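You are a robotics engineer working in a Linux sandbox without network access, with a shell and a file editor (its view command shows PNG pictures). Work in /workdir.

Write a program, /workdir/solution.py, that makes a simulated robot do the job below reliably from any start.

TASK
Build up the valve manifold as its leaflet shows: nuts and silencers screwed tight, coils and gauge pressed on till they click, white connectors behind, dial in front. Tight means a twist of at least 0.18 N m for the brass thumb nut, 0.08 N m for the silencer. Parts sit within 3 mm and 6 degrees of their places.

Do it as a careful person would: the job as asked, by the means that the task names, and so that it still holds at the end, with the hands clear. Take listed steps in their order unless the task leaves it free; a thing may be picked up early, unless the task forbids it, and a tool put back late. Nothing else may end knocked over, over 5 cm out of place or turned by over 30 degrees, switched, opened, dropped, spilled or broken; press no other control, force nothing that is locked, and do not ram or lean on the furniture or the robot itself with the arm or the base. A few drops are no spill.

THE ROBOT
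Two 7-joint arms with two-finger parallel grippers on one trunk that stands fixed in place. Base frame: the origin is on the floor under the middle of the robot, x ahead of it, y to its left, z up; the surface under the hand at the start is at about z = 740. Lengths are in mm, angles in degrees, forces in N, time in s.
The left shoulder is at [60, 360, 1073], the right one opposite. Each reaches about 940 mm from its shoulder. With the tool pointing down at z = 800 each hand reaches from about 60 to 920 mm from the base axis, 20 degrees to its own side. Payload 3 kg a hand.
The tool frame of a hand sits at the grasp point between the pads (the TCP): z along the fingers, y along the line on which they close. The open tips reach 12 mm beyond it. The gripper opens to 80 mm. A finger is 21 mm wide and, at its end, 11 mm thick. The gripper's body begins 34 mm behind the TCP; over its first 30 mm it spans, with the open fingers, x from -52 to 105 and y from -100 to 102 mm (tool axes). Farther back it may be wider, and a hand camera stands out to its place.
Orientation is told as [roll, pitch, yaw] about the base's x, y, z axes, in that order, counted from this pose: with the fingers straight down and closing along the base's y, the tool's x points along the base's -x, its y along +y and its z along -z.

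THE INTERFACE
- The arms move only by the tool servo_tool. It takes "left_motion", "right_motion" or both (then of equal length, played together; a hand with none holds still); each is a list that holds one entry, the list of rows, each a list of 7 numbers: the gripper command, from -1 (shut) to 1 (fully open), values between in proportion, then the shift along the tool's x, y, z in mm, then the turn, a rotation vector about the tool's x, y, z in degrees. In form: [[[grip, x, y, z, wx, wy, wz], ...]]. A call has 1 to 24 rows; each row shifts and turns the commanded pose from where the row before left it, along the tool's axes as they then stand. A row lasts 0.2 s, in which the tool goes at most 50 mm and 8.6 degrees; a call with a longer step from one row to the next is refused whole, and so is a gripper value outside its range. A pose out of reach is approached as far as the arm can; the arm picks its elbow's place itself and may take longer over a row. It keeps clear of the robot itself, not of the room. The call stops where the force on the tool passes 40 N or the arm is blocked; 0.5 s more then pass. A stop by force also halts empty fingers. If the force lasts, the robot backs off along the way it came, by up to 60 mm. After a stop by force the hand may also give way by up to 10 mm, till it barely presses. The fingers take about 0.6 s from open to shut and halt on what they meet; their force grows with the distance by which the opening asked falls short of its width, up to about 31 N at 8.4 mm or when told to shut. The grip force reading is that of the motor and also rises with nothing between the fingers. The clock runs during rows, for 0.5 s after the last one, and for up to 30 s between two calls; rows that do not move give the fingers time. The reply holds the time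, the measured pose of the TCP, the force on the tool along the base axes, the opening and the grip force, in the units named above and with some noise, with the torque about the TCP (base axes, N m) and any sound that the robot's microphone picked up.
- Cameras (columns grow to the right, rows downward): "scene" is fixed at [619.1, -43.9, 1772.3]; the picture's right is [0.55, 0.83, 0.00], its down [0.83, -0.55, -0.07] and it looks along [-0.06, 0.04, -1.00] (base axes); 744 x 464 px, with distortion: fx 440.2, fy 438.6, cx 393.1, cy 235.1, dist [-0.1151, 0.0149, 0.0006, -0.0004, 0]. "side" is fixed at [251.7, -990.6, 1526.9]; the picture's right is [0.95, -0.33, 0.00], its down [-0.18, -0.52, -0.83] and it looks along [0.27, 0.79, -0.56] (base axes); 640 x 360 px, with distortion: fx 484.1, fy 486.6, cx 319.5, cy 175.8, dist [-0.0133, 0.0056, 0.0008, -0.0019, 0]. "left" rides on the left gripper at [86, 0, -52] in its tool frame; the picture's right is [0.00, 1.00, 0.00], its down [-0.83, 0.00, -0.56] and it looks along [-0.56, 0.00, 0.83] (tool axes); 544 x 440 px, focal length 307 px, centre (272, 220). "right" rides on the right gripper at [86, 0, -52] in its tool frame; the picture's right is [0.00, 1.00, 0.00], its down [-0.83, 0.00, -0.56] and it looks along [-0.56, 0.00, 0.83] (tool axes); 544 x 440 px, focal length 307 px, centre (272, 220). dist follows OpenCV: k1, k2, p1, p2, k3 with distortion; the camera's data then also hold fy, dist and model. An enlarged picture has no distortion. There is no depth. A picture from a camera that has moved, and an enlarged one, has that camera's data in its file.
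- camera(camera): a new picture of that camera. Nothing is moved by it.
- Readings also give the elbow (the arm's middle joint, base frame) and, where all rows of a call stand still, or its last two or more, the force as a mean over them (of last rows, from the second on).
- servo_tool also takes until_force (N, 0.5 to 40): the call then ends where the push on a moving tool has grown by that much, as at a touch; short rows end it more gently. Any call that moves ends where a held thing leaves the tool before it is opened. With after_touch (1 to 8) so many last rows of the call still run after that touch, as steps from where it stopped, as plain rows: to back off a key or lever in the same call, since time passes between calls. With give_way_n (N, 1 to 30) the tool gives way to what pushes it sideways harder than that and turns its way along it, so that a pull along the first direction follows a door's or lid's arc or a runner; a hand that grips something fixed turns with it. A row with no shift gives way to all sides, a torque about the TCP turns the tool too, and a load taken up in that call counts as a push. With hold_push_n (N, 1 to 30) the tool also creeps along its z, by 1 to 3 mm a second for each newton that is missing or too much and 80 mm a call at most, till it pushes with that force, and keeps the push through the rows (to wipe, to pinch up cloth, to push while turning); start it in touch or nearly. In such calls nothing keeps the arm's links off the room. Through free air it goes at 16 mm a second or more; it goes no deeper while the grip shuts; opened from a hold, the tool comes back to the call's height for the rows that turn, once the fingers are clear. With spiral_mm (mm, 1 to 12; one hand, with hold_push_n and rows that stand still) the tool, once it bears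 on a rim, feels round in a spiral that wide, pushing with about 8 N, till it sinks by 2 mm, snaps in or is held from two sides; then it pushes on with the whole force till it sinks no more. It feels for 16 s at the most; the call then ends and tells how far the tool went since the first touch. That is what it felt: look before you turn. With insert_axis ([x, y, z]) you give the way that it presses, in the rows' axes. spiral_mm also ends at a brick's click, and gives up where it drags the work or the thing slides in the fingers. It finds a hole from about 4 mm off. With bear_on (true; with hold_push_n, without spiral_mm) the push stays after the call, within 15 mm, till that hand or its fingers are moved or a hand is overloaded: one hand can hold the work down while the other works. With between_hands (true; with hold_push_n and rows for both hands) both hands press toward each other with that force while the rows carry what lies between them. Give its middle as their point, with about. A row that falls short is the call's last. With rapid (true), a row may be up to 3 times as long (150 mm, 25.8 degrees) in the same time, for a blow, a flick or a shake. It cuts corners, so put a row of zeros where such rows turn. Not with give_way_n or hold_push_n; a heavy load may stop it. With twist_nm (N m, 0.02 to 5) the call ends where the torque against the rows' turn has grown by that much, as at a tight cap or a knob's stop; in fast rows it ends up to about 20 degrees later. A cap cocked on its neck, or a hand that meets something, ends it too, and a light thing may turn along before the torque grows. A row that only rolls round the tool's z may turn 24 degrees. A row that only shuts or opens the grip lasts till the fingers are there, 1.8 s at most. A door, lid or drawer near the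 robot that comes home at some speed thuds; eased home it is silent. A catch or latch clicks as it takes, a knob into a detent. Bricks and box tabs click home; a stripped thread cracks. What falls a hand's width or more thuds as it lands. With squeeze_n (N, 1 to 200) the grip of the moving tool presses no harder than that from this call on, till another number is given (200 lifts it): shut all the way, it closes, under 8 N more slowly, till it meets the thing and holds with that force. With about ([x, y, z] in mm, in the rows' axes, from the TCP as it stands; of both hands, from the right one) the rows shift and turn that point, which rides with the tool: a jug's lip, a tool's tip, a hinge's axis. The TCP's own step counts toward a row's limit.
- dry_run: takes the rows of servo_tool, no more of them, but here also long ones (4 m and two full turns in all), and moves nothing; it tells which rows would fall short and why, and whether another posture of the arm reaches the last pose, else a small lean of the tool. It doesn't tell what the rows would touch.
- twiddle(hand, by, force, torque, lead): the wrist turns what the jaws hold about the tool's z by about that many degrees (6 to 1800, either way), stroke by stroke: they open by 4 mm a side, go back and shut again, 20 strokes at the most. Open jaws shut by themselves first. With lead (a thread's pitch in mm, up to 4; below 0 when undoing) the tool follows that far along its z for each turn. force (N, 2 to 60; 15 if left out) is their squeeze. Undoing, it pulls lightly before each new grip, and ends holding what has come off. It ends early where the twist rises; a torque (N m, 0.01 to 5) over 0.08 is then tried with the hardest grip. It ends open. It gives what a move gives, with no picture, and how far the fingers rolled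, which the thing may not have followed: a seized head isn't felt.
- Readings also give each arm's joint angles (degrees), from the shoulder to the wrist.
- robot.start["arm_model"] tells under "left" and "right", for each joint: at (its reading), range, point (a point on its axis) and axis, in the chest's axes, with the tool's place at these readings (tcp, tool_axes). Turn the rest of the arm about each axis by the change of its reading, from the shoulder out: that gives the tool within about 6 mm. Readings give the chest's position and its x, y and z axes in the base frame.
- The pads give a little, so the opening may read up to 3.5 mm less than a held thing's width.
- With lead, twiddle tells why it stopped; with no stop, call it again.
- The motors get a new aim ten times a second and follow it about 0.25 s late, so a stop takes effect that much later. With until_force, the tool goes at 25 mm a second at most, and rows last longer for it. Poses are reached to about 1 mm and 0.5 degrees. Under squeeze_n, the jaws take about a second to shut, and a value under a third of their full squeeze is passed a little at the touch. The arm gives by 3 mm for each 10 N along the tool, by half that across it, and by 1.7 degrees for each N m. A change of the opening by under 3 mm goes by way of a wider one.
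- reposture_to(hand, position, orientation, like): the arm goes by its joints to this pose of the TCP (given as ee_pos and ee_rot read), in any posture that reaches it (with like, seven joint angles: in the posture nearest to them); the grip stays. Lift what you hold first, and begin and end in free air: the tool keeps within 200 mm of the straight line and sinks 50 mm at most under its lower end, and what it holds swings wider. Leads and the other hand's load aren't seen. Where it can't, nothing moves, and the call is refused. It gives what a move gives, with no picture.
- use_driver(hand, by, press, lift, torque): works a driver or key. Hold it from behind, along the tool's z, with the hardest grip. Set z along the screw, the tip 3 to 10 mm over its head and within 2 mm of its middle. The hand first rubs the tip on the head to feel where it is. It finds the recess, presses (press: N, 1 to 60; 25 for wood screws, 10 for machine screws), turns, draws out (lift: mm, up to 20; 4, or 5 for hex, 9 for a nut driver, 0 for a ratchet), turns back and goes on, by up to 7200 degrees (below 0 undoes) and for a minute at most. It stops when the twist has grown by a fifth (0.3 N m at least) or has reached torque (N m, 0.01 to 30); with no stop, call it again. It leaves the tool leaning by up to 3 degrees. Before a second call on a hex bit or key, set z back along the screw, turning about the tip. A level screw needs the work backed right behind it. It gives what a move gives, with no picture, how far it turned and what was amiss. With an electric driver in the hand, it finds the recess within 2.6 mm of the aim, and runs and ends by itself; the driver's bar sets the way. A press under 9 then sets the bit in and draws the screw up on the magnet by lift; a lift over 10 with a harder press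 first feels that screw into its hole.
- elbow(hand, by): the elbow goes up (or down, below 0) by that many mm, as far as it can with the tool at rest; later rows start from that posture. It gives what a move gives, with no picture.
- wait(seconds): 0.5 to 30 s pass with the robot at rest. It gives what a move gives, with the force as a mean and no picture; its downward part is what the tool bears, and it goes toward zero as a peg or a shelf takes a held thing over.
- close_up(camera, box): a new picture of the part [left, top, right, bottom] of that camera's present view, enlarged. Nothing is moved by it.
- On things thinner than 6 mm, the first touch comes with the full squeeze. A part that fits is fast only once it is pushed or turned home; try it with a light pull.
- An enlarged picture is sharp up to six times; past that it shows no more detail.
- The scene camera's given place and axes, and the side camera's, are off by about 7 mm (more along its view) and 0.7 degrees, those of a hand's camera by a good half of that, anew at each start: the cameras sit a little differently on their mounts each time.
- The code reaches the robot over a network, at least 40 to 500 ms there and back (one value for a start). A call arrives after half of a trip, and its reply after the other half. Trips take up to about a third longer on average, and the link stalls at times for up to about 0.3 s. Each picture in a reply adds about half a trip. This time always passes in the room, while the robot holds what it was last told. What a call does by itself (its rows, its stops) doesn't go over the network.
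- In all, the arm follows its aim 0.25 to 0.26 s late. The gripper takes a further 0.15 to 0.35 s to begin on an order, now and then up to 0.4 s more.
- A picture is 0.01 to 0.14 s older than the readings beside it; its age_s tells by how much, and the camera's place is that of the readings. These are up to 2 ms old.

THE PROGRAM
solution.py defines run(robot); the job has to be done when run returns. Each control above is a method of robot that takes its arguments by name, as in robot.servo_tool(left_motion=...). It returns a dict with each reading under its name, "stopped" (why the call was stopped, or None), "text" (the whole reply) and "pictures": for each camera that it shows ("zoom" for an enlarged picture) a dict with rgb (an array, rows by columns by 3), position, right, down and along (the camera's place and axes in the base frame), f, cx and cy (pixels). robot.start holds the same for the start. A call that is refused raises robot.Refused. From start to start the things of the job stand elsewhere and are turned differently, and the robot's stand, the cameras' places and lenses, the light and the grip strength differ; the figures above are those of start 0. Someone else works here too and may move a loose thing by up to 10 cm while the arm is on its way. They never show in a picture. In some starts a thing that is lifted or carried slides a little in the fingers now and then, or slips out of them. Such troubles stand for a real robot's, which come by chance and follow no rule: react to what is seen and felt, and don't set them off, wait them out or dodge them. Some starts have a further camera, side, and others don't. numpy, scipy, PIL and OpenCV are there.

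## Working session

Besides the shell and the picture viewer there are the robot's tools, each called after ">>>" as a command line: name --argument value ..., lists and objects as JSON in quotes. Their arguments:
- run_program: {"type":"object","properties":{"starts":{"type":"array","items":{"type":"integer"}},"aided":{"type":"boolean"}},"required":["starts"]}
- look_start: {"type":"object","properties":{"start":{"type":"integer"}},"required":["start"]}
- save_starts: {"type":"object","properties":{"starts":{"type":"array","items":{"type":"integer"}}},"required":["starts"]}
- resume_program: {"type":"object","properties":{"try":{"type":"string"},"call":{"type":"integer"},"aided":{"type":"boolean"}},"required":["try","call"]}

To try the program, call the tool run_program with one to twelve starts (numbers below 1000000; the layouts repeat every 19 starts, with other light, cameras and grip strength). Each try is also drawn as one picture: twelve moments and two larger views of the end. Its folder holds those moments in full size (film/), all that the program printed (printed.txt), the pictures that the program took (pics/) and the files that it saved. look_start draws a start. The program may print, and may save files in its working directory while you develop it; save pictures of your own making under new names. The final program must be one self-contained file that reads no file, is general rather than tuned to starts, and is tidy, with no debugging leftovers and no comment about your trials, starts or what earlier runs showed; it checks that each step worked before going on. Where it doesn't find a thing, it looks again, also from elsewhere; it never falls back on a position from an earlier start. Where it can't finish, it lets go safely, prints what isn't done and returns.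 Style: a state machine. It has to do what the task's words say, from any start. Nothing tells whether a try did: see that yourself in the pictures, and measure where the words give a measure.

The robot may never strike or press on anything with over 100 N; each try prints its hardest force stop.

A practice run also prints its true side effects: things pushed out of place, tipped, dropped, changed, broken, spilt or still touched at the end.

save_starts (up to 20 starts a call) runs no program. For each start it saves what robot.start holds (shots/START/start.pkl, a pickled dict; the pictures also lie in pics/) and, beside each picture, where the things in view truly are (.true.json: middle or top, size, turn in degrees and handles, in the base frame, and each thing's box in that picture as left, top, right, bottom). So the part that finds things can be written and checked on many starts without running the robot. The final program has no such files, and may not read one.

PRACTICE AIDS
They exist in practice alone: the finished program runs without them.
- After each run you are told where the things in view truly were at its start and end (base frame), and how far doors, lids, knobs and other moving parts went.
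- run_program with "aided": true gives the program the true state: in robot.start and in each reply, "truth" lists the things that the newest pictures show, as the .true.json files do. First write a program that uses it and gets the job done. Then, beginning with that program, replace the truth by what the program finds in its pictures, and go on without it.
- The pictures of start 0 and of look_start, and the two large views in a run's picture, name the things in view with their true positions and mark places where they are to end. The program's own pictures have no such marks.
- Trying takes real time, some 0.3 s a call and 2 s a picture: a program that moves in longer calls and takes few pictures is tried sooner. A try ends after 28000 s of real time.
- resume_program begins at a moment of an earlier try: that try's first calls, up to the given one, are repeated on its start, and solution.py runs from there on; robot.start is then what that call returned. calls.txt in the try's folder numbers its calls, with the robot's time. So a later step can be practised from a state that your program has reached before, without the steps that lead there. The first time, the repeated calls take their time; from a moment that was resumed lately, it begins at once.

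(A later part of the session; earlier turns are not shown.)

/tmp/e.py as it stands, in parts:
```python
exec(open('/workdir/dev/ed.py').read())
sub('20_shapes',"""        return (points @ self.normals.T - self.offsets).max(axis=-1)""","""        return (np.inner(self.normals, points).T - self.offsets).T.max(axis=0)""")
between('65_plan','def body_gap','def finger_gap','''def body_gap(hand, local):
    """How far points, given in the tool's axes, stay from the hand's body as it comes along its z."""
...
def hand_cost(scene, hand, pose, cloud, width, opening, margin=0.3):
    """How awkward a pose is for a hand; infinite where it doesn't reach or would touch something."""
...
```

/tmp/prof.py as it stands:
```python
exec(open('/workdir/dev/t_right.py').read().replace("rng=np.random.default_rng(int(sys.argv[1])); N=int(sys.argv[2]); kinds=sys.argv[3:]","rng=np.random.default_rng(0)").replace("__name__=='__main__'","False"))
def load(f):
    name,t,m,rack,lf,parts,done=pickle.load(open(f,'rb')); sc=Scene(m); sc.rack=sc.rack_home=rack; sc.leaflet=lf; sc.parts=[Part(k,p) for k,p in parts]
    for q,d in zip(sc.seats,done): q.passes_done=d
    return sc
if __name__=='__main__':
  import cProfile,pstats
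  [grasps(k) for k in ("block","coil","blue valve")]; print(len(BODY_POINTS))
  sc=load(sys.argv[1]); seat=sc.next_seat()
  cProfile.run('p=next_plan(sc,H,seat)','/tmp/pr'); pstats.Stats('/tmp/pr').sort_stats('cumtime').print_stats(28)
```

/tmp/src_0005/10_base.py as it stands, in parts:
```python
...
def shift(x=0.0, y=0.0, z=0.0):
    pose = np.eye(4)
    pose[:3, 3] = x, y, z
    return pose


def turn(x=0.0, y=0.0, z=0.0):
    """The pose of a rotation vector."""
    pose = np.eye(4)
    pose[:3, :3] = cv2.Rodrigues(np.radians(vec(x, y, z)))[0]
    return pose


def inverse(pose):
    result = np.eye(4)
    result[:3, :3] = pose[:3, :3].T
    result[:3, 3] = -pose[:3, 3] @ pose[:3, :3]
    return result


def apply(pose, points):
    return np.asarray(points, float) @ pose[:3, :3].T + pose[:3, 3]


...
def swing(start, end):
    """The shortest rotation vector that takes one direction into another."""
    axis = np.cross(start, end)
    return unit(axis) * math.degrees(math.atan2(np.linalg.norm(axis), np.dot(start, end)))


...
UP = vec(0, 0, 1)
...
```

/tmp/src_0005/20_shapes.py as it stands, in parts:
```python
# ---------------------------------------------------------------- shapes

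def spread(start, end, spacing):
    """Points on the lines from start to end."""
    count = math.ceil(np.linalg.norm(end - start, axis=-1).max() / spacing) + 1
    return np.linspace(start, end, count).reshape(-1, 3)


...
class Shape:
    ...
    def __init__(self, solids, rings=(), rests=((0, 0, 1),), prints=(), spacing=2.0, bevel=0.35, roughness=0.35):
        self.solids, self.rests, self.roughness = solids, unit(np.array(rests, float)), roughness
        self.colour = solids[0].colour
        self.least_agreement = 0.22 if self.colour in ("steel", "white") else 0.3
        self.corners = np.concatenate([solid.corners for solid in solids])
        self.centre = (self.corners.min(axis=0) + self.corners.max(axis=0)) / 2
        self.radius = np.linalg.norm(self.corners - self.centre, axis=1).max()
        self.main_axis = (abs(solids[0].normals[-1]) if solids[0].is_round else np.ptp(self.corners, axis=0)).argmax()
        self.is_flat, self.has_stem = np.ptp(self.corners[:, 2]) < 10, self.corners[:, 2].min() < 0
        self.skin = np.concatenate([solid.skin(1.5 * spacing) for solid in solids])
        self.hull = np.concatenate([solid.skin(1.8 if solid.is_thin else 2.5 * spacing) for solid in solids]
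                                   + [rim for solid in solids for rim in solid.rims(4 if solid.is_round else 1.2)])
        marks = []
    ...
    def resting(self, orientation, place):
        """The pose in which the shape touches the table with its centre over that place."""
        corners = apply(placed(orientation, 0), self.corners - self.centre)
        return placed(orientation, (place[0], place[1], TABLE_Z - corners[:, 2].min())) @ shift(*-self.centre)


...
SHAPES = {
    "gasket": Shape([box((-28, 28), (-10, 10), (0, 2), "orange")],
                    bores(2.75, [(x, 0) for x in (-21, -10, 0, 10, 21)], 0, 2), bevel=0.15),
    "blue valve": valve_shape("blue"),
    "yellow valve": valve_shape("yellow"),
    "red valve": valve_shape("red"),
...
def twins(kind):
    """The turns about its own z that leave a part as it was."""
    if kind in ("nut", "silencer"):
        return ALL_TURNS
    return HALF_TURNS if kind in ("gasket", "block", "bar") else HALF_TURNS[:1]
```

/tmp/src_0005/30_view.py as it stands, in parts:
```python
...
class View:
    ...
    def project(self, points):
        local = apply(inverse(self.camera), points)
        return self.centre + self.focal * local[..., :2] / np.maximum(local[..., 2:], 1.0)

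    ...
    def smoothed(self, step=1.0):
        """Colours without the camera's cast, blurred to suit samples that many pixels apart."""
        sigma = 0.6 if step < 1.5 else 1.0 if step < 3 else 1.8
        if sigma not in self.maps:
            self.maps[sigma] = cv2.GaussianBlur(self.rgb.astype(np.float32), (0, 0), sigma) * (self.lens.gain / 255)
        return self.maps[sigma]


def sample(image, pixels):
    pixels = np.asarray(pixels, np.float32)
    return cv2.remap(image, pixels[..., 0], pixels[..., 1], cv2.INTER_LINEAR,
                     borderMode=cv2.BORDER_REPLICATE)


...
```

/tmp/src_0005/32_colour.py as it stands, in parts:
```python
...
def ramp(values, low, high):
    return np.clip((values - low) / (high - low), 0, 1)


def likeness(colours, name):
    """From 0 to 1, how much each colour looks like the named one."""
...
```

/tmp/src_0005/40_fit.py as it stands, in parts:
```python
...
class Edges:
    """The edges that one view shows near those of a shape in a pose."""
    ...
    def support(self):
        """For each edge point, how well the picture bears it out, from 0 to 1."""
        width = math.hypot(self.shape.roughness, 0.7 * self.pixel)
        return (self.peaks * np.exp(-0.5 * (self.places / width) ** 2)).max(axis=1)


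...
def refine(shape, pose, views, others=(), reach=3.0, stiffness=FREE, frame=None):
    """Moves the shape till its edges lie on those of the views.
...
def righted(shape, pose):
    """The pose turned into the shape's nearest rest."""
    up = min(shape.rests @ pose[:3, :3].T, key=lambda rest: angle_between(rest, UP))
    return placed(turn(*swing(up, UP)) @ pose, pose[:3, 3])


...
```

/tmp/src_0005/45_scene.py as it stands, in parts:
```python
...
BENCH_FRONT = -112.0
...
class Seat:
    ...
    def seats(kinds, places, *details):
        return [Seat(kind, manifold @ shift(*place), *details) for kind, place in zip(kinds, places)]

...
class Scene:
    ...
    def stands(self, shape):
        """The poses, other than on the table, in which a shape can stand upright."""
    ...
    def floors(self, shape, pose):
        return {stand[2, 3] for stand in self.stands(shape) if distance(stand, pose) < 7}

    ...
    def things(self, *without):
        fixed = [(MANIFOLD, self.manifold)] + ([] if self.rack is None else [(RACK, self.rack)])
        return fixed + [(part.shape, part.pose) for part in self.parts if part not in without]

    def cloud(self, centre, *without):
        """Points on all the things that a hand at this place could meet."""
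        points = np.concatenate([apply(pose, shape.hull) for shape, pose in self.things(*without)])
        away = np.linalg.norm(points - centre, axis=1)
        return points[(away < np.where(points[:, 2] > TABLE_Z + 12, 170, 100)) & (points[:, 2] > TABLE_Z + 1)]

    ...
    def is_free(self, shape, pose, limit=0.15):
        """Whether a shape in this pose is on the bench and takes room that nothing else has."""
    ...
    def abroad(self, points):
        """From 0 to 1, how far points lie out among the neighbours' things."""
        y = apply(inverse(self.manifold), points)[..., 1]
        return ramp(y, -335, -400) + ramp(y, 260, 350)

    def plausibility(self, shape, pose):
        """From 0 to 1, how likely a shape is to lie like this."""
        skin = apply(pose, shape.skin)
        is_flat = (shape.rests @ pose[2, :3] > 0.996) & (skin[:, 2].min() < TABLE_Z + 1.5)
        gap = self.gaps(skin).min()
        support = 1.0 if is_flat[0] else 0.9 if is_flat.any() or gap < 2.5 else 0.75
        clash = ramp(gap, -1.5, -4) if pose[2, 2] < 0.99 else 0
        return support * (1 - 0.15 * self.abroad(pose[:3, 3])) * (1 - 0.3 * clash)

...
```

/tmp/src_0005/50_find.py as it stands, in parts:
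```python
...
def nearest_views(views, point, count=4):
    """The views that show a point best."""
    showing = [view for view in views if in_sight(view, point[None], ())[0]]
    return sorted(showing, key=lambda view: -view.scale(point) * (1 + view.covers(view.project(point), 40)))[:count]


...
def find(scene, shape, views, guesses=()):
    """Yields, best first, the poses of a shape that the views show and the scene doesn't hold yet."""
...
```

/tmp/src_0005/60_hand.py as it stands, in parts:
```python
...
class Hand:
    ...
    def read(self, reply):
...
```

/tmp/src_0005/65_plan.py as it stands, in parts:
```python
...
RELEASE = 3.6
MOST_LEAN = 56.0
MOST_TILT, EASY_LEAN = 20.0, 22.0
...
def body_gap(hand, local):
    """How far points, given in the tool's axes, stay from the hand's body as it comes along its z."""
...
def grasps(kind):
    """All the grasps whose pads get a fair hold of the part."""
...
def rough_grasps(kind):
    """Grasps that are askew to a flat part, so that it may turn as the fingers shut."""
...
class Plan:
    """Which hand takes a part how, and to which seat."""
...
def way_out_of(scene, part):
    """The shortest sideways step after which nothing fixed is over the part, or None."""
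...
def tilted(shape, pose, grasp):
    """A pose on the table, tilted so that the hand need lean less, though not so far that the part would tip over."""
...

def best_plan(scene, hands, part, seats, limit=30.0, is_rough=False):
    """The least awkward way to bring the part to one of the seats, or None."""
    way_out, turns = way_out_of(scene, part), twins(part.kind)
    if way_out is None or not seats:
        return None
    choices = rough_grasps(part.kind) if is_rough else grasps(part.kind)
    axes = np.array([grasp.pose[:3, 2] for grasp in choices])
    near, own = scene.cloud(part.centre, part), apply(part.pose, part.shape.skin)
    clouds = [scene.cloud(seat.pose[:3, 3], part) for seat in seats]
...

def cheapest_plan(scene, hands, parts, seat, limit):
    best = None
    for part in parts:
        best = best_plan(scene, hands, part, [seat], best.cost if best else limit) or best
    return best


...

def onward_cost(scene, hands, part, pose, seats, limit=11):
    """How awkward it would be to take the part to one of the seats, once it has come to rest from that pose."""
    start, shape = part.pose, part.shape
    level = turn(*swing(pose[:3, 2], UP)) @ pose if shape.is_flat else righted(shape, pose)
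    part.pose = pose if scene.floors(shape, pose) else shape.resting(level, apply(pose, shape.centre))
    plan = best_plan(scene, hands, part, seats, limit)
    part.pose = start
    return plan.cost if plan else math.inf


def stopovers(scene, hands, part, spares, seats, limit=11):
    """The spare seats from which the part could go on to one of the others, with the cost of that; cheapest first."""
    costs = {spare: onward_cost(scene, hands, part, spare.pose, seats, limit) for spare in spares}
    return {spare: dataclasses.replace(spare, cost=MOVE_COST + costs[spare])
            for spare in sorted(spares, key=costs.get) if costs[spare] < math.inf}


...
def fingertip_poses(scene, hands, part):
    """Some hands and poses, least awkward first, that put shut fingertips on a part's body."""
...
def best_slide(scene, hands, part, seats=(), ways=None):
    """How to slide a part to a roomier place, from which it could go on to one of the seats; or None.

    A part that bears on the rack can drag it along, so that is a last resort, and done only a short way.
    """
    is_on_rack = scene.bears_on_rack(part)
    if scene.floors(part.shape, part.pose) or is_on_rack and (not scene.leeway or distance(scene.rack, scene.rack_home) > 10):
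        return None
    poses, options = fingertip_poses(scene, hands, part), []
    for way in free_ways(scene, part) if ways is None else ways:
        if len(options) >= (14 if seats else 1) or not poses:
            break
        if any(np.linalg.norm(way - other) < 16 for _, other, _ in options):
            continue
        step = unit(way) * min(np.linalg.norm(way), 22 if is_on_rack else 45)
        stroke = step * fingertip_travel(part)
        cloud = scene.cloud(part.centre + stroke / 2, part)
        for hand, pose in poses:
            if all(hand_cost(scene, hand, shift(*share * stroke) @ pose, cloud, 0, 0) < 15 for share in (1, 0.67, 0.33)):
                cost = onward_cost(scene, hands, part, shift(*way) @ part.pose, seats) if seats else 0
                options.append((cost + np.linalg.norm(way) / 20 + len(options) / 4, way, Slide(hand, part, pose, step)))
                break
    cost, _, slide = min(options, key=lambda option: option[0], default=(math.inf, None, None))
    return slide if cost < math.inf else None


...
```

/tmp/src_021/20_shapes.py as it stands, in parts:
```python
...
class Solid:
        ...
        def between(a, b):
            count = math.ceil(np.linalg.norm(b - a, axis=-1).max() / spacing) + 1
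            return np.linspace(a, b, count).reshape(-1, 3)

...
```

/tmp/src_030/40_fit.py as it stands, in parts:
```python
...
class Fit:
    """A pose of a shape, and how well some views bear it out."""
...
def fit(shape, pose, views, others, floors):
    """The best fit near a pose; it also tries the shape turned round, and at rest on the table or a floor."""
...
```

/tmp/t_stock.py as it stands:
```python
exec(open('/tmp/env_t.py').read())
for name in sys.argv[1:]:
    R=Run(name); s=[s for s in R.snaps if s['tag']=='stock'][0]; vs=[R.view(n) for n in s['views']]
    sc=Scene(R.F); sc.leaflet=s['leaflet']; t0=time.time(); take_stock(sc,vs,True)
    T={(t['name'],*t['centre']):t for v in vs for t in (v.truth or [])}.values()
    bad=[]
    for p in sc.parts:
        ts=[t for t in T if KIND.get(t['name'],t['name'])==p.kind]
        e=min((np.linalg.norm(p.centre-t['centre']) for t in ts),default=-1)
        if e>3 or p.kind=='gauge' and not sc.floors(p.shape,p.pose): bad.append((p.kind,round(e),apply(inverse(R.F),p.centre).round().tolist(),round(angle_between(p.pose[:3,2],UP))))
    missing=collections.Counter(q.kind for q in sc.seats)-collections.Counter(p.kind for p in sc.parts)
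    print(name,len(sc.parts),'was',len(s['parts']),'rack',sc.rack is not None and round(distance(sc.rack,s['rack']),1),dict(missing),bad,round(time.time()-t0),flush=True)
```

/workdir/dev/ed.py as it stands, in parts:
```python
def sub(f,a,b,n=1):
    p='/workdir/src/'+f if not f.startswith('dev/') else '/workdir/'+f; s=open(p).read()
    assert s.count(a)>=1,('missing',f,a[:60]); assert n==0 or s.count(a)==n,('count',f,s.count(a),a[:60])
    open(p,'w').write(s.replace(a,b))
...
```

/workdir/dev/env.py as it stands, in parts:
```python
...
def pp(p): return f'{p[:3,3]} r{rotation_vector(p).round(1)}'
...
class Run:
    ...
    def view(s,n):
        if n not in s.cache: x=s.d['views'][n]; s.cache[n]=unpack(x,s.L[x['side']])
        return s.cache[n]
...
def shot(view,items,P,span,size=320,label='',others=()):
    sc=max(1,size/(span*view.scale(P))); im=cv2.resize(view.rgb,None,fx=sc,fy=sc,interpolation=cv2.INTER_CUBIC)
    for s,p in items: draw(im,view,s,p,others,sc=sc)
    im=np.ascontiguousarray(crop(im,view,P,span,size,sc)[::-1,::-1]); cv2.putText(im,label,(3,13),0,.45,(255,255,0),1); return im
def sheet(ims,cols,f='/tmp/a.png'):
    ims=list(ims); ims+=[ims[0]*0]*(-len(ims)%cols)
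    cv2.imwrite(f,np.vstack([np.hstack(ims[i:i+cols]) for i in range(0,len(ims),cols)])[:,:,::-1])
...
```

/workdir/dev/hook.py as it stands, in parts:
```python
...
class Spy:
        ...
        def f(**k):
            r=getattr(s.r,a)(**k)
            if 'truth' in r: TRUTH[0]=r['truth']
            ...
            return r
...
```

```bash
cd /workdir; sed -i "s/'20_shapes'/'20_shapes.py'/; s/'65_plan'/'65_plan.py'/" /tmp/e.py; cat >> /tmp/e.py <<'E'
between('65_plan.py','def best_plan','def cheapest_plan','''class Planner:
    """Finds the least awkward way to bring a part to one of some seats, from wherever it may lie."""

    def __init__(self, scene, hands, part, seats, is_rough=False):
        self.scene, self.hands, self.part, self.seats, self.turns = scene, hands, part, seats, twins(part.kind)
        self.grasps = rough_grasps(part.kind) if is_rough else grasps(part.kind)
        self.axes = np.array([grasp.pose[:3, 2] for grasp in self.grasps])
        self.clouds = [scene.cloud(seat.pose[:3, 3], part) for seat in seats]
        bounds = [seat.cost + self.lean_costs(seat.pose, MOST_TILT * seat.is_on_table) for seat in seats]
        # For each hand, grasp and seat the least that it can cost there; the true cost once that is known.
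        self.end_costs = {hand: np.reshape(bounds, (len(seats), len(self.grasps))).T.copy() for hand in hands}

    def lean_costs(self, pose, tilt=0):
        downward = np.max([-self.axes @ (pose @ twin)[2, :3] for twin in self.turns], axis=0)
        leans = np.degrees(np.arccos(downward.clip(-1, 1)))
        leans -= np.clip(leans - EASY_LEAN, 0, tilt)
        return np.where(leans < MOST_LEAN, (leans / 25) ** 2, math.inf)

    def ending(self, hand, k, j):
        """The cost of a grasp at a seat, and the part's best pose there."""
        grasp, seat, options = self.grasps[k], self.seats[j], []
        for twin in self.turns:
            target = tilted(self.part.shape, seat.pose @ twin, grasp) if seat.is_on_table else seat.pose @ twin
            pose = shift(z=seat.drop) @ target @ grasp.pose
            cost = hand_cost(self.scene, hand, pose, self.clouds[j], grasp.width, grasp.width + RELEASE)
            options.append((seat.cost + cost, target))
        self.end_costs[hand][k, j], target = min(options, key=lambda option: option[0])
        return self.end_costs[hand][k, j], target

    def best(self, limit, slack=0.05):
        """The best plan under a limit of cost, or one within the slack of it; or None."""
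        scene, part, best = self.scene, self.part, None
        way_out, near, own = way_out_of(scene, part), scene.cloud(part.centre, part), apply(part.pose, part.shape.skin)

        def pick_cost(hand, start, grasp):
            pose = start @ grasp.pose
            cost = hand_cost(scene, hand, pose, near, grasp.width, grasp.opening)
            return grasp.cost + cost if cost < math.inf and body_gap(hand, apply(inverse(pose), own)) > 1 else math.inf

        bounds = self.lean_costs(part.pose) + [grasp.cost for grasp in self.grasps]
        bounds = np.array([bounds + self.end_costs[hand].min(axis=1, initial=math.inf) for hand in self.hands])
        for h, k in zip(*np.unravel_index(np.argsort(bounds, axis=None), bounds.shape)):
            if bounds[h, k] > limit or way_out is None:
                break
            hand, grasp = self.hands[h], self.grasps[k]
            ends = self.end_costs[hand][k]
            cost, start = min(((pick_cost(hand, part.pose @ twin, grasp), part.pose @ twin) for twin in self.turns),
                              key=lambda option: option[0])
            lifted = shift(*(way_out + 15 * UP)) @ start @ grasp.pose
            if cost + ends.min() > limit or hand_cost(scene, hand, lifted, near, grasp.width, grasp.width) == math.inf:
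                continue
            for j in np.argsort(ends):
                if cost + ends[j] > limit:
                    break
                end_cost, target = self.ending(hand, k, j)
                if cost + end_cost < limit:
                    best = Plan(hand, part, grasp, start, target, self.seats[j], way_out, cost + end_cost)
                    limit = best.cost - slack
        return best

    def onward_cost(self, pose, limit=11):
        """How awkward it would be to go on, once the part has come to rest from that pose."""
        part, start, shape = self.part, self.part.pose, self.part.shape
        level = turn(*swing(pose[:3, 2], UP)) @ pose if shape.is_flat else righted(shape, pose)
        part.pose = pose if self.scene.floors(shape, pose) else shape.resting(level, apply(pose, shape.centre))
        plan, part.pose = self.best(limit, 0.7), start
        return plan.cost if plan else math.inf


def best_plan(scene, hands, part, seats, limit=30.0, is_rough=False):
    return Planner(scene, hands, part, seats, is_rough).best(limit)


''')
between('65_plan.py','def onward_cost(scene','def stopovers','')
sub('65_plan.py',"""    costs = {spare: onward_cost(scene, hands, part, spare.pose, seats, limit) for spare in spares}
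""","""    planner = Planner(scene, hands, part, seats)
    costs = {spare: planner.onward_cost(spare.pose, limit) for spare in spares}
""")
sub('65_plan.py',"""    poses, options = fingertip_poses(scene, hands, part), []
""","""    poses, planner, options = fingertip_poses(scene, hands, part), Planner(scene, hands, part, seats), []
""")
sub('65_plan.py',"""onward_cost(scene, hands, part, shift(*way) @ part.pose, seats) if seats""","""planner.onward_cost(shift(*way) @ part.pose) if seats""")
E
python /tmp/e.py; OMP_NUM_THREADS=1 timeout 550 python /tmp/prof.py /tmp/case_1_0_blo.pkl | cut -c1-150; cat /tmp/o_stock
```

```text
641
Tue Dec 22 00:10:02 2026    /tmp/pr

         5670270 function calls (5631375 primitive calls) in 35.458 seconds

   Ordered by: cumulative time
   List reduced from 220 to 28 due to restriction <28>

   ncalls  tottime  percall  cumtime  percall filename:lineno(function)
        1    0.000    0.000   35.458   35.458 {built-in method builtins.exec}
        1    0.000    0.000   35.458   35.458 <string>:1(<module>)
        1    0.000    0.000   35.458   35.458 /workdir/src/65_plan.py:461(next_plan)
        1    0.000    0.000   35.434   35.434 {built-in method builtins.next}
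        3    0.000    0.000   35.434   11.811 /workdir/src/65_plan.py:480(plans)
        2    0.000    0.000   35.366   17.683 /workdir/src/65_plan.py:472(moves)
        1    0.000    0.000   35.366   35.366 /workdir/src/65_plan.py:347(righting_plan)
       35    0.528    0.015   33.568    0.959 /workdir/src/65_plan.py:252(best)
    24030    0.783    0.000   27.199    0.001 /workdir/src/65_plan.py:38(hand_cost)
71954/33059    0.232    0.000   22.765    0.001 {built-in method builtins.min}
    28776    0.277    0.000   20.893    0.001 /workdir/src/65_plan.py:269(<genexpr>)
    19184    0.164    0.000   20.616    0.001 /workdir/src/65_plan.py:257(pick_cost)
        1    0.002    0.002   18.079   18.079 /workdir/src/65_plan.py:339(stopovers)
       32    0.001    0.000   18.060    0.564 /workdir/src/65_plan.py:283(onward_cost)
        3    0.000    0.000   15.818    5.273 /workdir/src/65_plan.py:292(best_plan)
     2039    0.147    0.000    6.683    0.003 /workdir/src/65_plan.py:241(ending)
    15452    0.668    0.000    6.292    0.000 /workdir/src/60_hand.py:46(lean_and_roll)
    12631    0.221    0.000    5.983    0.000 /workdir/src/60_hand.py:53(reaches)
     6277    3.543    0.001    5.779    0.001 /workdir/src/65_plan.py:11(body_gap)
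   122820    5.135    0.000    5.234    0.000 /workdir/src/10_base.py:54(apply)
    18064    0.418    0.000    5.074    0.000 /workdir/src/10_base.py:75(swing)
    14465    0.084    0.000    4.198    0.000 /workdir/src/45_scene.py:175(leaflet_gap)
    32475    0.186    0.000    3.751    0.000 /workdir/src/65_plan.py:29(lean_of)
     5786    0.037    0.000    3.696    0.001 /workdir/src/60_hand.py:191(leaflet_room)
    57860    0.194    0.000    3.596    0.000 /workdir/src/45_scene.py:176(<genexpr>)
    32603    0.453    0.000    3.577    0.000 /workdir/src/10_base.py:81(angle_between)
   332089    3.505    0.000    3.505    0.000 {method 'reduce' of 'numpy.ufunc' objects}


030_start21 17 was 17 rack 0.0 {} [] 106
030_start25 17 was 17 rack 0.0 {} [] 100
030_start29 17 was 16 rack 0.0 {} [('gauge', -1, [190.0, 97.0, 3.0], 0)] 110
030_start30 17 was 17 rack 0.0 {} [] 126
030_start43 17 was 17 rack 0.0 {} [] 102
030_start52 17 was 17 rack 0.0 {} [] 114
027_start1 17 was 17 rack 0.3 {} [] 88
027_start7 17 was 17 rack 0.1 {} [] 118
027_start12 17 was 17 rack 0.2 {} [] 83
027_start18 17 was 17 rack 0.1 {} [] 121
026_start0 17 was 17 rack 0.3 {} [('gauge', -1, [-106.0, -286.0, -1.0], 5)] 114
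```

```bash
cd /workdir; cat dev/t_stock.py; grep -m3 "found gauge" runs/026_start0/log.txt; grep -m3 "SUBJ gauge" runs/026_start0/log.txt; grep -m1 -A0 adjust runs/026_start0/log.txt; (OMP_NUM_THREADS=1 timeout 1500 python dev/t_right.py 1 2 "blue valve" block coil nut gauge silencer > /tmp/o_r1 2>&1 &)
```

```text
exec(open('/workdir/dev/env.py').read())
for name in sys.argv[1:]:
    R=Run(name); s=[s for s in R.snaps if s['tag']=='stock'][0]; vs=[R.view(n) for n in s['views']]
    sc=Scene(R.F); sc.leaflet=s['leaflet']; t0=time.time(); take_stock(sc,vs,True)
    T={(t['name'],*t['centre']):t for v in vs for t in (v.truth or [])}.values()
    bad=[]
    for p in sc.parts:
        ts=[t for t in T if KIND.get(t['name'],t['name'])==p.kind]
        e=min((np.linalg.norm(p.centre-t['centre']) for t in ts),default=-1)
        if e>3 or p.kind=='gauge' and not sc.floors(p.shape,p.pose): bad.append((p.kind,round(e),apply(inverse(R.F),p.centre).round().tolist(),round(angle_between(p.pose[:3,2],UP))))
    missing=collections.Counter(q.kind for q in sc.seats)-collections.Counter(p.kind for p in sc.parts)
    print(name,len(sc.parts),'was',len(s['parts']),'rack',sc.rack is not None and round(distance(sc.rack,s['rack']),1),dict(missing),bad,round(time.time()-t0),flush=True)
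  96.3     found gauge [780.6  15.2 780.1] tilt 2 yaw 0
 365.1     SUBJ gauge  [170.71  12.47 -12.24] r[ 0.   0.  -0.2] d [ 0.61 -0.5  -0.72] 0.6 a 0.48 v [39, 40]
 414.1     SUBJ gauge  [  7.94 126.93   1.03] r[ 0.3  0.  -0.2] d [-0.04 -0.17  1.03] 0.4 a 0.52 v [42, 43]
  35.1     adjust 6 [610.24   2.71 772.46] r[0.  0.  0.1] 0.043
```

```bash
cd /workdir; cat dev/v.py; cat > /tmp/g1.py <<'E'
exec(open('/workdir/dev/env.py').read())
R=Run(sys.argv[1]); s=[s for s in R.snaps if s['tag']=='stock'][0]; vs=[R.view(n) for n in s['views']]; print(s['views'])
sc=R.scene(s); old=[p for p in sc.parts if p.kind=='gauge']; sc.parts=[p for p in sc.parts if p.kind not in('gauge','silencer','bar')]; G=SHAPES['gauge']
print('rack',pp(inverse(R.F)@sc.rack))
for p in [q.pose for q in old]+sc.stands(G):
    ch=nearest_views(vs,apply(p,G.centre)); r=refine(G,p,ch,sc.things(),3+G.radius/30); f=fit(G,r,ch,sc.things(),sc.floors(G,r))
    print(pp(inverse(R.F)@p),len(ch),round(Fit(G,r,ch,sc.things()).agreement,2),round(f.agreement,2),pp(inverse(R.F)@f.pose),sc.plausibility(G,f.pose),sc.is_free(G,p,.45),sc.is_free(G,f.pose))
for k in range(3):
  for p in itertools.islice(find(sc,G,vs,sc.stands(G)),1):
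    ch=nearest_views(vs,apply(p,G.centre)); print('found',pp(inverse(R.F)@p),round(Fit(G,p,ch,sc.things()).agreement,2),len(ch),sc.plausibility(G,p))
E
OMP_NUM_THREADS=1 python /tmp/g1.py 026_start0
```

```text
exec(open('/workdir/dev/env.py').read())
# usage: v.py run span x y z(rel) views...
R=Run(sys.argv[1]); span=float(sys.argv[2]); P=apply(R.F,[float(a) for a in sys.argv[3:6]])
ns=[int(a) for a in sys.argv[6:]]
size=int(os.environ.get('S',400))
ims=[]
for n in ns:
    v=R.view(n); items=[]
    if os.environ.get('D'):
        items=R.scene(R.snap(n)).things()[1:]
    ims.append(shot(v,items,P,span,size,str(n)))
sheet(ims,min(len(ims),int(os.environ.get('C',3))))
[13, 14, 15, 16, 17, 18, 19, 20]
rack [171.03 -46.61 -12.49] r[ 0.2 -0.   0.1]
[170.73  12.27 -11.21] r[-1.1 -1.1  0.4] 4 0.43 0.42 [170.65  13.07 -12.3 ] r[-0.  -0.   0.4] 0.9 True True
[  8. 127.   0.] r[0. 0. 0.] 3 0.07 0.08 [ 12.77 125.5   -0.08] r[-11.5   0.7 175.6] 0.9 True True
[  12. -170.    0.] r[0. 0. 0.] 2 0.1 0.11 [  12.42 -162.79    3.6 ] r[   1.5    1.6 -176.2] 0.9 True True
[170.9   13.39 -12.32] r[ 0.2 -0.   0.1] 4 0.43 0.42 [170.65  13.08 -12.3 ] r[-0.  -0.   0.4] 0.9 True True
[171.03 -46.61 -12.49] r[ 0.2 -0.   0.1] 4 0.1 0.1 [170.8  -46.5  -20.24] r[ 0.   0.  -1.7] 1.0 True True
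[171.15 -98.61 -12.64] r[ 0.2 -0.   0.1] 4 0.11 0.1 [167.33 -64.58   8.2 ] r[90.  19.5  0.4] 0.8552692858726032 True True
found [-108.   -285.91  -19.99] r[  7.4   0.8 179.8] 0.41 2 1.0
found [-108.   -285.89  -20.  ] r[  7.4   0.8 179.8] 0.41 2 1.0
found [-108.   -285.83  -19.97] r[  7.4   0.6 179.8] 0.41 2 1.0
```

```bash
cd /workdir; C=4 S=330 python dev/v.py 026_start0 160 -106 -286 -10 13 14 15 16 17 18 19 20; cat /tmp/o_r1
```

```text
0 blue valve [0. 1. 0.] [ 178. -301.] : w56 c5.1 7/7 >[0.0, 1.0, 0.0] (61s) | w56 c6.6 38/32 >[0.0, 0.0, 1.0] (21s) | w20 c1.2 0/0 >SEAT (1s)
0 block [ 0.  0. -1.] [ 67. -32.] : 
```

View /tmp/a.png

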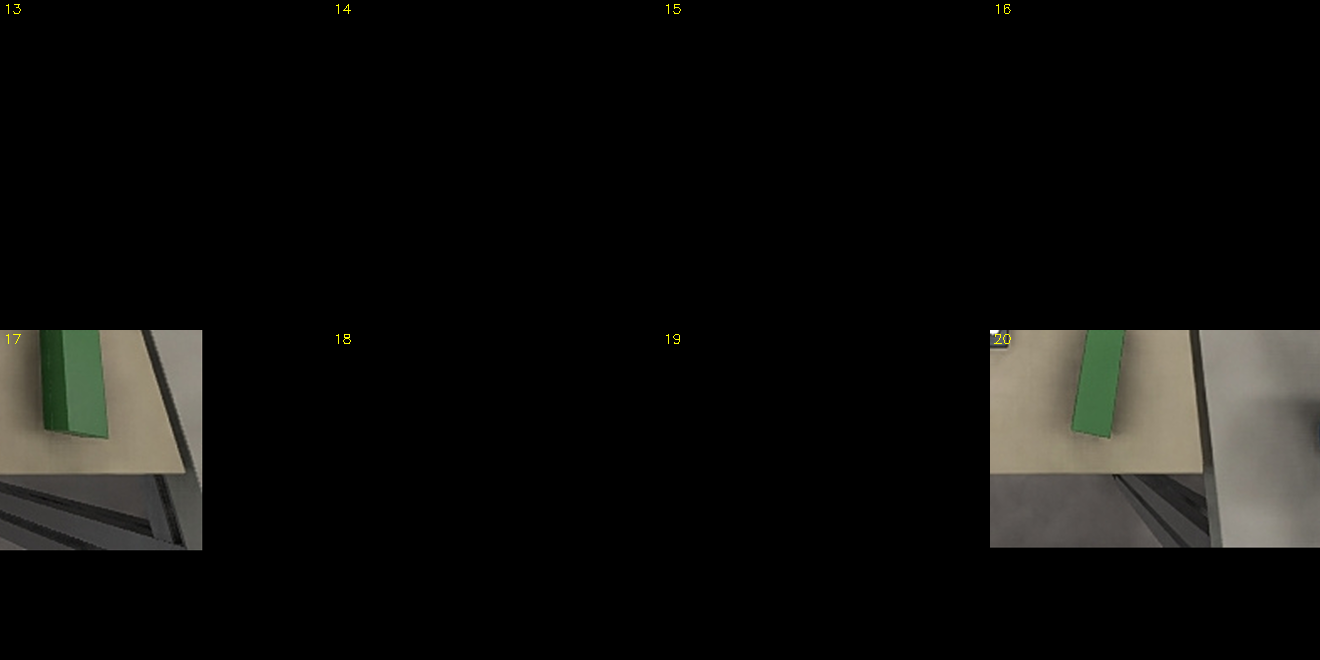

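```bash
cd /workdir; cat > /tmp/e.py <<'E'
exec(open('/workdir/dev/ed.py').read())
sub('45_scene.py','''        """From 0 to 1, how far points lie out among the neighbours' things."""
        y = apply(inverse(self.manifold), points)[..., 1]
        return ramp(y, -335, -400) + ramp(y, 260, 350)
''','''        """From 0 to 1, how far points lie out among the neighbours' things or toward the bench's dark edge."""
        x, y, _ = np.moveaxis(apply(inverse(self.manifold), points), -1, 0)
        return np.maximum(ramp(y, -335, -400) + ramp(y, 260, 350), ramp(x, BENCH_FRONT + 20, BENCH_FRONT))
''')
sub('45_scene.py',"support = 1.0 if is_flat[0] else","support = 1.0 if is_flat[0] or self.floors(shape, pose) else")
E
python /tmp/e.py; OMP_NUM_THREADS=1 python /tmp/g1.py 026_start0 | tail -3; cat /tmp/o_r1; tail -n +12 /tmp/o_stock
```

```text
found [170.65  13.07 -12.3 ] r[-0.  -0.   0.4] 0.42 4 1.0
found [170.65  13.08 -12.3 ] r[-0.  -0.   0.4] 0.42 4 1.0
found [170.65  13.08 -12.3 ] r[-0.  -0.   0.4] 0.42 4 1.0
0 blue valve [0. 1. 0.] [ 178. -301.] : w56 c5.1 7/7 >[0.0, 1.0, 0.0] (61s) | w56 c6.6 38/32 >[0.0, 0.0, 1.0] (21s) | w20 c1.2 0/0 >SEAT (1s)
0 block [ 0.  0. -1.] [ 67. -32.] : w20 c7.4 30/46 >[1.0, 0.0, 0.0] (30s) | w20 c5.0 30/46 >[1.0, 0.0, 0.0] (23s) | w20 c9.2 52/38 >SEAT (5s)
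0 coil [0. 1. 0.] [  -5. -225.] : 026_start3 16 was 17 rack 0.1 {'yellow valve': 1} [] 129
026_start4 17 was 17 rack 0.3 {} [] 177
```

```bash
cd /workdir; cat > /tmp/g2.py <<'E'
exec(open('/workdir/dev/env.py').read())
R=Run(sys.argv[1]); kind=sys.argv[2]; s=[s for s in R.snaps if s['tag']=='stock'][0]; vs=[R.view(n) for n in s['views']]; print(s['views'])
sc=R.scene(s); old=[p for p in sc.parts if p.kind==kind]; sc.parts=[p for p in sc.parts if p.kind in('blue valve',)]; sc.rack=None; G=SHAPES[kind]
for p in [q.pose for q in old]:
    ch=nearest_views(vs,apply(p,G.centre)); r=refine(G,p,ch,sc.things(),3+G.radius/30); f=fit(G,r,ch,sc.things(),sc.floors(G,r))
    print(pp(inverse(R.F)@p),len(ch),round(Fit(G,r,ch,sc.things()).agreement,2),round(f.agreement,2),pp(inverse(R.F)@f.pose),sc.plausibility(G,f.pose),sc.is_free(G,p,.45),sc.is_free(G,f.pose))
for k in range(3):
  for p in itertools.islice(find(sc,G,vs,sc.stands(G)),1):
    ch=nearest_views(vs,apply(p,G.centre)); print('found',pp(inverse(R.F)@p),round(Fit(G,p,ch,sc.things()).agreement,2),len(ch),sc.plausibility(G,p))
E
OMP_NUM_THREADS=1 python /tmp/g2.py 026_start3 "yellow valve"; grep "yellow" runs/026_start3/log.txt | head
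```

```text
[13, 14, 15, 16, 17, 18, 19, 20]
[ 174.28 -210.51  -31.99] r[ -0.   -0.  -12.8] 4 0.32 0.28 [ 174.12 -210.47  -31.99] r[ -0.    0.  167.3] 1.0 True True
found [ 174.28 -210.54  -31.99] r[ -0.   -0.  -12.8] 0.32 4 1.0
found [ 174.27 -210.53  -31.98] r[ -0.   -0.  -12.8] 0.32 4 1.0
found [ 174.27 -210.53  -31.99] r[ -0.   -0.  -12.8] 0.32 4 1.0
 103.8     found yellow valve [ 784.5 -208.1  761. ] tilt 0 yaw -13
```

```bash
cd /workdir; C=4 S=330 python dev/v.py 026_start3 110 174 -210 -10 17 18 19 20; cat /tmp/o_r1
```

```text
0 blue valve [0. 1. 0.] [ 178. -301.] : w56 c5.1 7/7 >[0.0, 1.0, 0.0] (61s) | w56 c6.6 38/32 >[0.0, 0.0, 1.0] (21s) | w20 c1.2 0/0 >SEAT (1s)
0 block [ 0.  0. -1.] [ 67. -32.] : w20 c7.4 30/46 >[1.0, 0.0, 0.0] (30s) | w20 c5.0 30/46 >[1.0, 0.0, 0.0] (23s) | w20 c9.2 52/38 >SEAT (5s)
0 coil [0. 1. 0.] [  -5. -225.] : w24 c12.6 45/31 >[-1.0, 0.0, 0.0] (37s) | w22 c8.4 23/48 >[0.0, 0.0, 1.0] (17s) | w30 c2.3 0/0 >SEAT (1s)
0 nut [ 0.  0. -1.] [ -51. -260.] : w25 c8.8 30/48 >[1.0, 0.0, 0.0] (19s) | w25 c9.8 37/53 >SEAT (1s)
0 gauge [-1.  0.  0.] [ 95. 106.] : 
```

View /tmp/a.png

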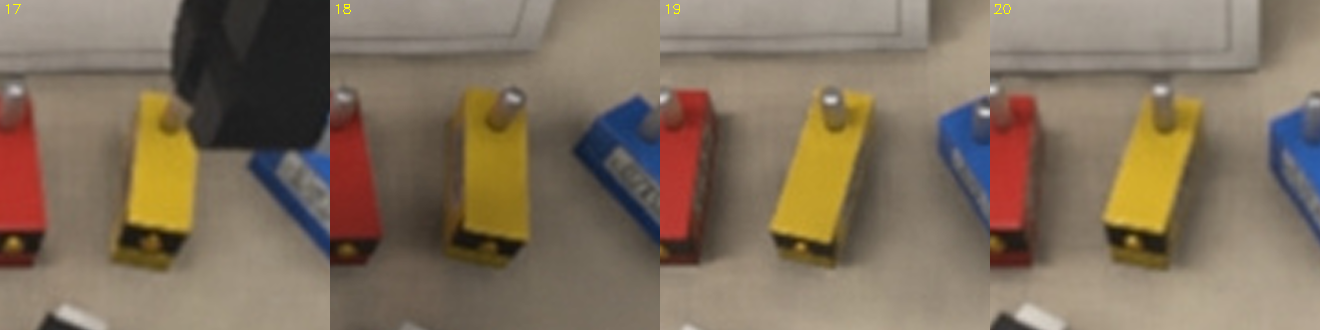

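```bash
cd /workdir; cat src/32_colour.py; for k in "yellow valve" "blue valve" "red valve" block nut coil bar gauge silencer gasket; do echo -n "$k: "; grep -h "SUBJ $k  " runs/02[5-9]_*/log.txt runs/030_*/log.txt | sed 's/.* a \([0-9.]*\) v.*/\1/' | sort -n | awk '{a[NR]=$1} END{print NR, a[1],a[2],a[3],a[int(NR/10)+1],a[int(NR/2)]}'; done; cat > /tmp/g3.py <<'E'
exec(open('/workdir/dev/env.py').read())
R=Run('026_start3'); s=[s for s in R.snaps if s['tag']=='stock'][0]; sc=R.scene(s); p=[p for p in sc.parts if p.kind=='yellow valve'][0]
for n in (17,18,19,20):
    v=R.view(n); pts=apply(p.pose,[(-10,0,24),(0,0,24),(0,10,4),(0,-10,4),(0,-25,0),(0,25,0),(-28,0,4)]); c=sample(v.smoothed(),v.project(pts)[None])[0]; print(c.round(2).tolist(),likeness(c[None],'yellow'))
    e=Edges(p.shape,p.pose,v,sc.things(p),2.); print(e.count,e.support().mean(), e.peaks.max(1).mean(),e.pixel)
sheet([shot(R.view(n),[(p.shape,p.pose)],p.centre,90,400) for n in (18,19,20)],3)
E
python /tmp/g3.py
```

```text
HUES = {"orange": (13.3, 6, 0.45), "red": (2.8, 6, 0.5), "yellow": (48, 7, 0.55), "brass": (40.5, 6.5, 0.42),
        "green": (131, 25, 0.25), "blue": (218, 12, 0.45)}
GREYS = ("steel", "white", "black")
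TABLE_COLOUR = vec(155, 148, 136)


def ramp(values, low, high):
    return np.clip((values - low) / (high - low), 0, 1)


def likeness(colours, name):
    """From 0 to 1, how much each colour looks like the named one."""
    hue, saturation, value = cv2.split(cv2.cvtColor(np.ascontiguousarray(colours, np.float32), cv2.COLOR_RGB2HSV))
    if name in HUES:
        middle, width, least = HUES[name]
        off = abs((hue - middle + 180) % 360 - 180)
        vivid = ramp(saturation, least - 0.12, least + 0.05) * ramp(value, 0.06, 0.14)
        return vivid * ramp(off, 1.4 * width, 0.7 * width)
    if name == "black":
        return ramp(value, 0.4, 0.27) * ramp(saturation * value, 0.07, 0.035)
    warmth = (colours[..., 0] - colours[..., 2]) / (value + 0.02)
    if name == "white":
        return ramp(value, 0.22, 0.4) * ramp(saturation, 0.22, 0.14) * ramp(warmth, 0.1, 0.05) * ramp(warmth, -0.08, -0.03)
    return ramp(saturation, 0.4, 0.28) * ramp(warmth, 0.07, 0.0)


def colour_gain(view, manifold):
    """The gains that give the table around the manifold its proper colour."""
    grid = plane_grid(np.r_[-95:-55:4, 50:125:4], np.arange(-250, 250, 4), -MANIFOLD_HEIGHT)
    pixels = view.project(apply(manifold, grid))
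    colours = sample(view.rgb.astype(np.float32) + 1, pixels)[view.covers(pixels)]
    brightness = colours.mean(axis=1, keepdims=True)
    return (TABLE_COLOUR / np.median(colours / brightness, axis=0) / np.median(brightness)).astype(np.float32)


yellow valve: 42 0.42 0.42 0.43 0.45 0.48
blue valve: 49 0.48 0.49 0.49 0.49 0.53
red valve: 41 0.26 0.3 0.31 0.36 0.46
block: 31 0.57 0.57 0.58 0.58 0.67
nut: 100 0.49 0.49 0.5 0.55 0.6
coil: 56 0.46 0.48 0.5 0.51 0.55
bar: 38 0.4 0.41 0.42 0.43 0.5
gauge: 30 0.48 0.49 0.49 0.52 0.57
silencer: 57 0.25 0.28 0.29 0.3 0.36
gasket: 257 0.26 0.28 0.29 0.65 0.71
[[0.7400000095367432, 0.6299999952316284, 0.15000000596046448], [0.7099999785423279, 0.6000000238418579, 0.15000000596046448], [0.4099999964237213, 0.3499999940395355, 0.28999999165534973], [0.7300000190734863, 0.6200000047683716, 0.15000000596046448], [0.5, 0.4699999988079071, 0.41999998688697815], [0.47999998927116394, 0.44999998807907104, 0.4099999964237213], [0.3400000035762787, 0.28999999165534973, 0.12999999523162842]] [[1. 1. 0. 1. 0. 0. 1.]]
180 0.34461575940057537 0.47166073 1.2283970129368007
[[0.5400000214576721, 0.46000000834465027, 0.11999999731779099], [0.5699999928474426, 0.47999998927116394, 0.10999999940395355], [0.30000001192092896, 0.25, 0.18000000715255737], [0.5400000214576721, 0.4399999976158142, 0.10999999940395355], [0.36000001430511475, 0.3400000035762787, 0.30000001192092896], [0.3400000035762787, 0.3100000023841858, 0.27000001072883606], [0.25, 0.2199999988079071, 0.10999999940395355]] [[1.   1.   0.   1.   0.   0.   0.84]]
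228 0.35531720233093483 0.475998 1.0597374742376608
[[0.699999988079071, 0.6000000238418579, 0.1599999964237213], [0.699999988079071, 0.5899999737739563, 0.1599999964237213], [0.7099999785423279, 0.6000000238418579, 0.17000000178813934], [0.30000001192092896, 0.27000001072883606, 0.20999999344348907], [0.44999998807907104, 0.41999998688697815, 0.3799999952316284], [0.4699999988079071, 0.4399999976158142, 0.4000000059604645], [0.4000000059604645, 0.36000001430511475, 0.23000000417232513]] [[1.   1.   1.   0.   0.   0.   0.03]]
230 0.3248084680394828 0.4139724 1.0349239913335617
[[0.7699999809265137, 0.6600000262260437, 0.18000000715255737], [0.7400000095367432, 0.6299999952316284, 0.17000000178813934], [0.7699999809265137, 0.6600000262260437, 0.18000000715255737], [0.3400000035762787, 0.3100000023841858, 0.25], [0.5199999809265137, 0.49000000953674316, 0.4399999976158142], [0.5, 0.46000000834465027, 0.41999998688697815], [0.38999998569488525, 0.3400000035762787, 0.17000000178813934]] [[1.   1.   1.   0.   0.   0.   0.84]]
228 0.3116543951686304 0.45367667 1.2233050155016327
```

View /tmp/a.png

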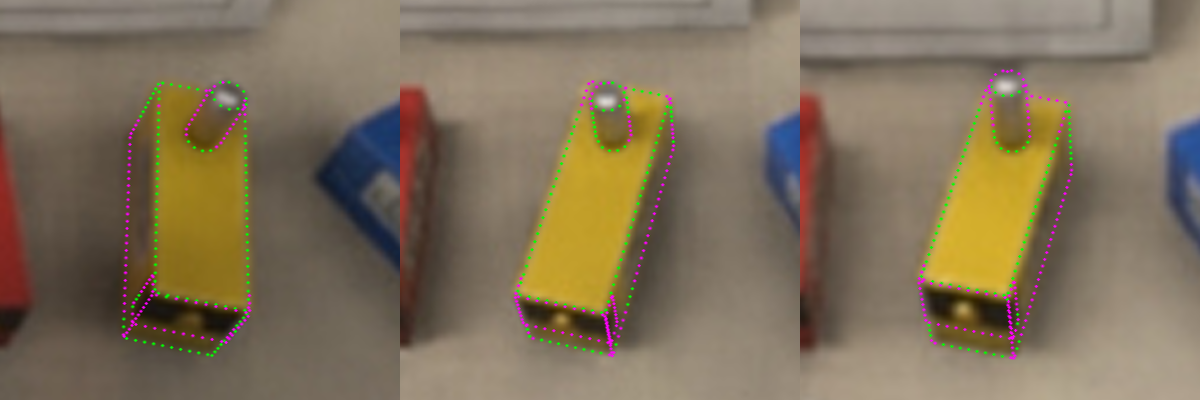

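```bash
cd /workdir; cat > /tmp/e.py <<'E'
exec(open('/workdir/dev/ed.py').read())
sub('20_shapes.py','''        self.least_agreement = 0.22 if self.colour in ("steel", "white") else 0.3
''','''        self.least_agreement = LEAST_AGREEMENT.get(self.colour, 0.3)
''')
sub('20_shapes.py','''# ---------------------------------------------------------------- shapes

''','''# ---------------------------------------------------------------- shapes

# Pale or glossy things show their edges less well, so less is asked of a fit to them.
LEAST_AGREEMENT = {"steel": 0.22, "white": 0.22, "red": 0.25, "yellow": 0.25, "blue": 0.25}


''')
E
python /tmp/e.py; cat /tmp/o_r1; grep -h -B8 -A14 "left the tool" runs/030_start25/log.txt | cut -c1-220 | head -70; grep -h "left the tool" runs/0*/log.txt | cut -c1-160
```

```text
0 blue valve [0. 1. 0.] [ 178. -301.] : w56 c5.1 7/7 >[0.0, 1.0, 0.0] (61s) | w56 c6.6 38/32 >[0.0, 0.0, 1.0] (21s) | w20 c1.2 0/0 >SEAT (1s)
0 block [ 0.  0. -1.] [ 67. -32.] : w20 c7.4 30/46 >[1.0, 0.0, 0.0] (30s) | w20 c5.0 30/46 >[1.0, 0.0, 0.0] (23s) | w20 c9.2 52/38 >SEAT (5s)
0 coil [0. 1. 0.] [  -5. -225.] : w24 c12.6 45/31 >[-1.0, 0.0, 0.0] (37s) | w22 c8.4 23/48 >[0.0, 0.0, 1.0] (17s) | w30 c2.3 0/0 >SEAT (1s)
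0 nut [ 0.  0. -1.] [ -51. -260.] : w25 c8.8 30/48 >[1.0, 0.0, 0.0] (19s) | w25 c9.8 37/53 >SEAT (1s)
0 gauge [-1.  0.  0.] [ 95. 106.] :  946.2 approach
 960.8     SUBJ yellow valve  [ 171.44 -217.09  -32.23] r[-0.  -0.  -2.2] d [-0.22  0.21 -0.02] 0.0 a 0.49 v [72, 73]
 960.8    5 yellow valve right cost 1.2 w 20 30 G [-4.  0. 24.] r[  0. 180.   0.] lean 0 0  out  cpu 2.5
 960.8 grasp
 974.3     feel 3 False miss [-0.3   0.25  0.29] F [ 0.7  0.2 -0.3] w 29.4
 978.0     grip 0 {'squeeze_n': 5} -> 19.9 3.7 [-0.3 -0.2  0.7]
 979.4     grip 0 {'squeeze_n': 200} -> 19.4 36.5 [ 0.1 -0.6 -0.1]
 979.4 carry
 985.3       stop right stopped in row 6 (right hand): the held thing left the tool; the comma [0.2 0.2 0.7]
 985.3     feel 12 True miss [ 0.76 -0.15  0.03] F [0.2 0.2 0.7] w 0.0
 992.2 line_up
 995.4 TROUBLE line_up the yellow valve slipped
 995.4 recover
 995.4 let_go
1002.5 search
1017.5     also silencer  [169.31 -98.73 -12.16] r[-0.  -0.  -2.1] d [-0.06  0.06  0.  ] 90.1 a 0.35 v [74, 75, 76]
1017.5     also bar  [ 78.87  12.37 -32.14] r[-0.  -0.   7.8] d [ 0.3  -1.9  -0.62] 179.9 a 0.34 v [74, 75, 76]
1017.5     found yellow valve [ 799.  -281.6  750.3] tilt 90 yaw -19
1017.5     stock 17 rack [170.7  -47.22 -12.14] r[ 0.  -0.1 -0.1] leaflet [222.   0. -32.] r[ 0. 18.  0.] cpu 16 v [74, 75, 76]
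1017.5 choose
1017.5    5 coil right cost 4.5 w 22 32 G [ 1.68  0.   17.6 ] r[176.5   0.   35.1] lean 22 23 ASIDE [ 71.28 211.28 -32.13] r[ 0. -0. 45.] out  cpu 56.0
1017.5     joints [[73, 48, -39, 90, 8, 55, 98], [11, -23, -17, 153, -9, 49, 1]]
1017.5 approach
--
1457.0 approach
1493.9     SUBJ red valve  [  98.1  -178.12  -32.06] r[  -0.     0.  -134.8] d [ 0.17 -0.19  0.08] 0.0 a 0.53 v [97, 98]
1493.9    5 red valve right cost 1.1 w 20 30 G [-0.  0. 24.] r[180.   0.   0.] lean 0 0 ASIDE [  97.88 -178.12  -32.13] r[  -0.   -0. -135.] out  cpu 2.7
1493.9 grasp
1507.1     feel 3 False miss [ 0.4  -0.6  -0.28] F [-0.2  0.2 -0.3] w 30.4
1509.5     grip 0 {'squeeze_n': 5} -> 20.1 6.2 [-0.1 -0.5 -1. ]
1511.4     grip 0 {'squeeze_n': 200} -> 19.5 37.7 [ 0.7  0.1 -0.3]
1511.4 carry
1518.8       stop right stopped in row 7 (right hand): the held thing left the tool; the comma [ 0.6  0.9 -0.3]
1518.8 TROUBLE carry the right hand did not get to [ 758. -226.  868.]
1518.8 recover
1518.8 let_go
1520.6 search
1536.0     also silencer  [169.84 -46.99 -12.14] r[  0.   -0.  -94.1] d [ 0.33 -0.44  0.  ] 178.8 a 0.32 v [99, 100, 101]
1536.0     also bar  [ 81.1    0.65 -32.16] r[   0.     0.  -172.2] d [ 0.2   0.38 -0.  ] 180.0 a 0.38 v [99, 100, 101]
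1536.0     also coil  [  60.23 -140.78  -32.15] r[ 0. -0. 13.] d [-1.02  1.89 -0.06] 5.8 a 0.52 v [99, 100, 101]
1536.0     found red valve [ 740.2 -220.7  750.3] tilt 90 yaw -178
1536.0     stock 17 rack [170.7  -47.22 -12.14] r[ 0.  -0.1 -0.1] leaflet [222.   0. -32.] r[ 0. 18.  0.] cpu 22 v [99, 100, 101]
1536.0 choose
1536.0    5 red valve right cost 8.6 w 56 66 G [ 0.  20.5 12. ] r[ 69.3  69.3 -69.3] lean 0 0 ASIDE [-91.   190.16 -21.78] r[69.3 69.3 69.3] out  cpu 53.2
1536.0     joints [[39, 28, -21, 118, -19, 22, 68], [34, -28, -41, 152, -23, 52, 12]]
1536.0 approach
1574.6     SUBJ red valve  [  80.85 -194.06  -21.84] r[   2.9 -126.  -126. ] d [-0.14 -0.11 -0.02] 0.2 a 0.59 v [102, 103]
 779.8       stop right stopped in row 8 (right hand): the held thing left the tool; the comma [-0.4  0.4  0.7]
 985.3       stop right stopped in row 6 (right hand): the held thing left the tool; the comma [0.2 0.2 0.7]
1518.8       stop right stopped in row 7 (right hand): the held thing left the tool; the comma [ 0.6  0.9 -0.3]
 479.8       stop right stopped in row 6 (right hand): the held thing left the tool; the comma [ 0.2  0.7 -0.4]
1328.3       stop right stopped in row 8 (right hand): the held thing left the tool; the comma [0.  0.3 0. ]
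1408.1       stop right stopped in row 3 (right hand): the held thing left the tool; the comma [ 0.1  0.4 -0.6]
 940.5       stop right stopped in row 6 (right hand): the held thing left the tool; the comma [-0.2 -0.2 -0.9]
```

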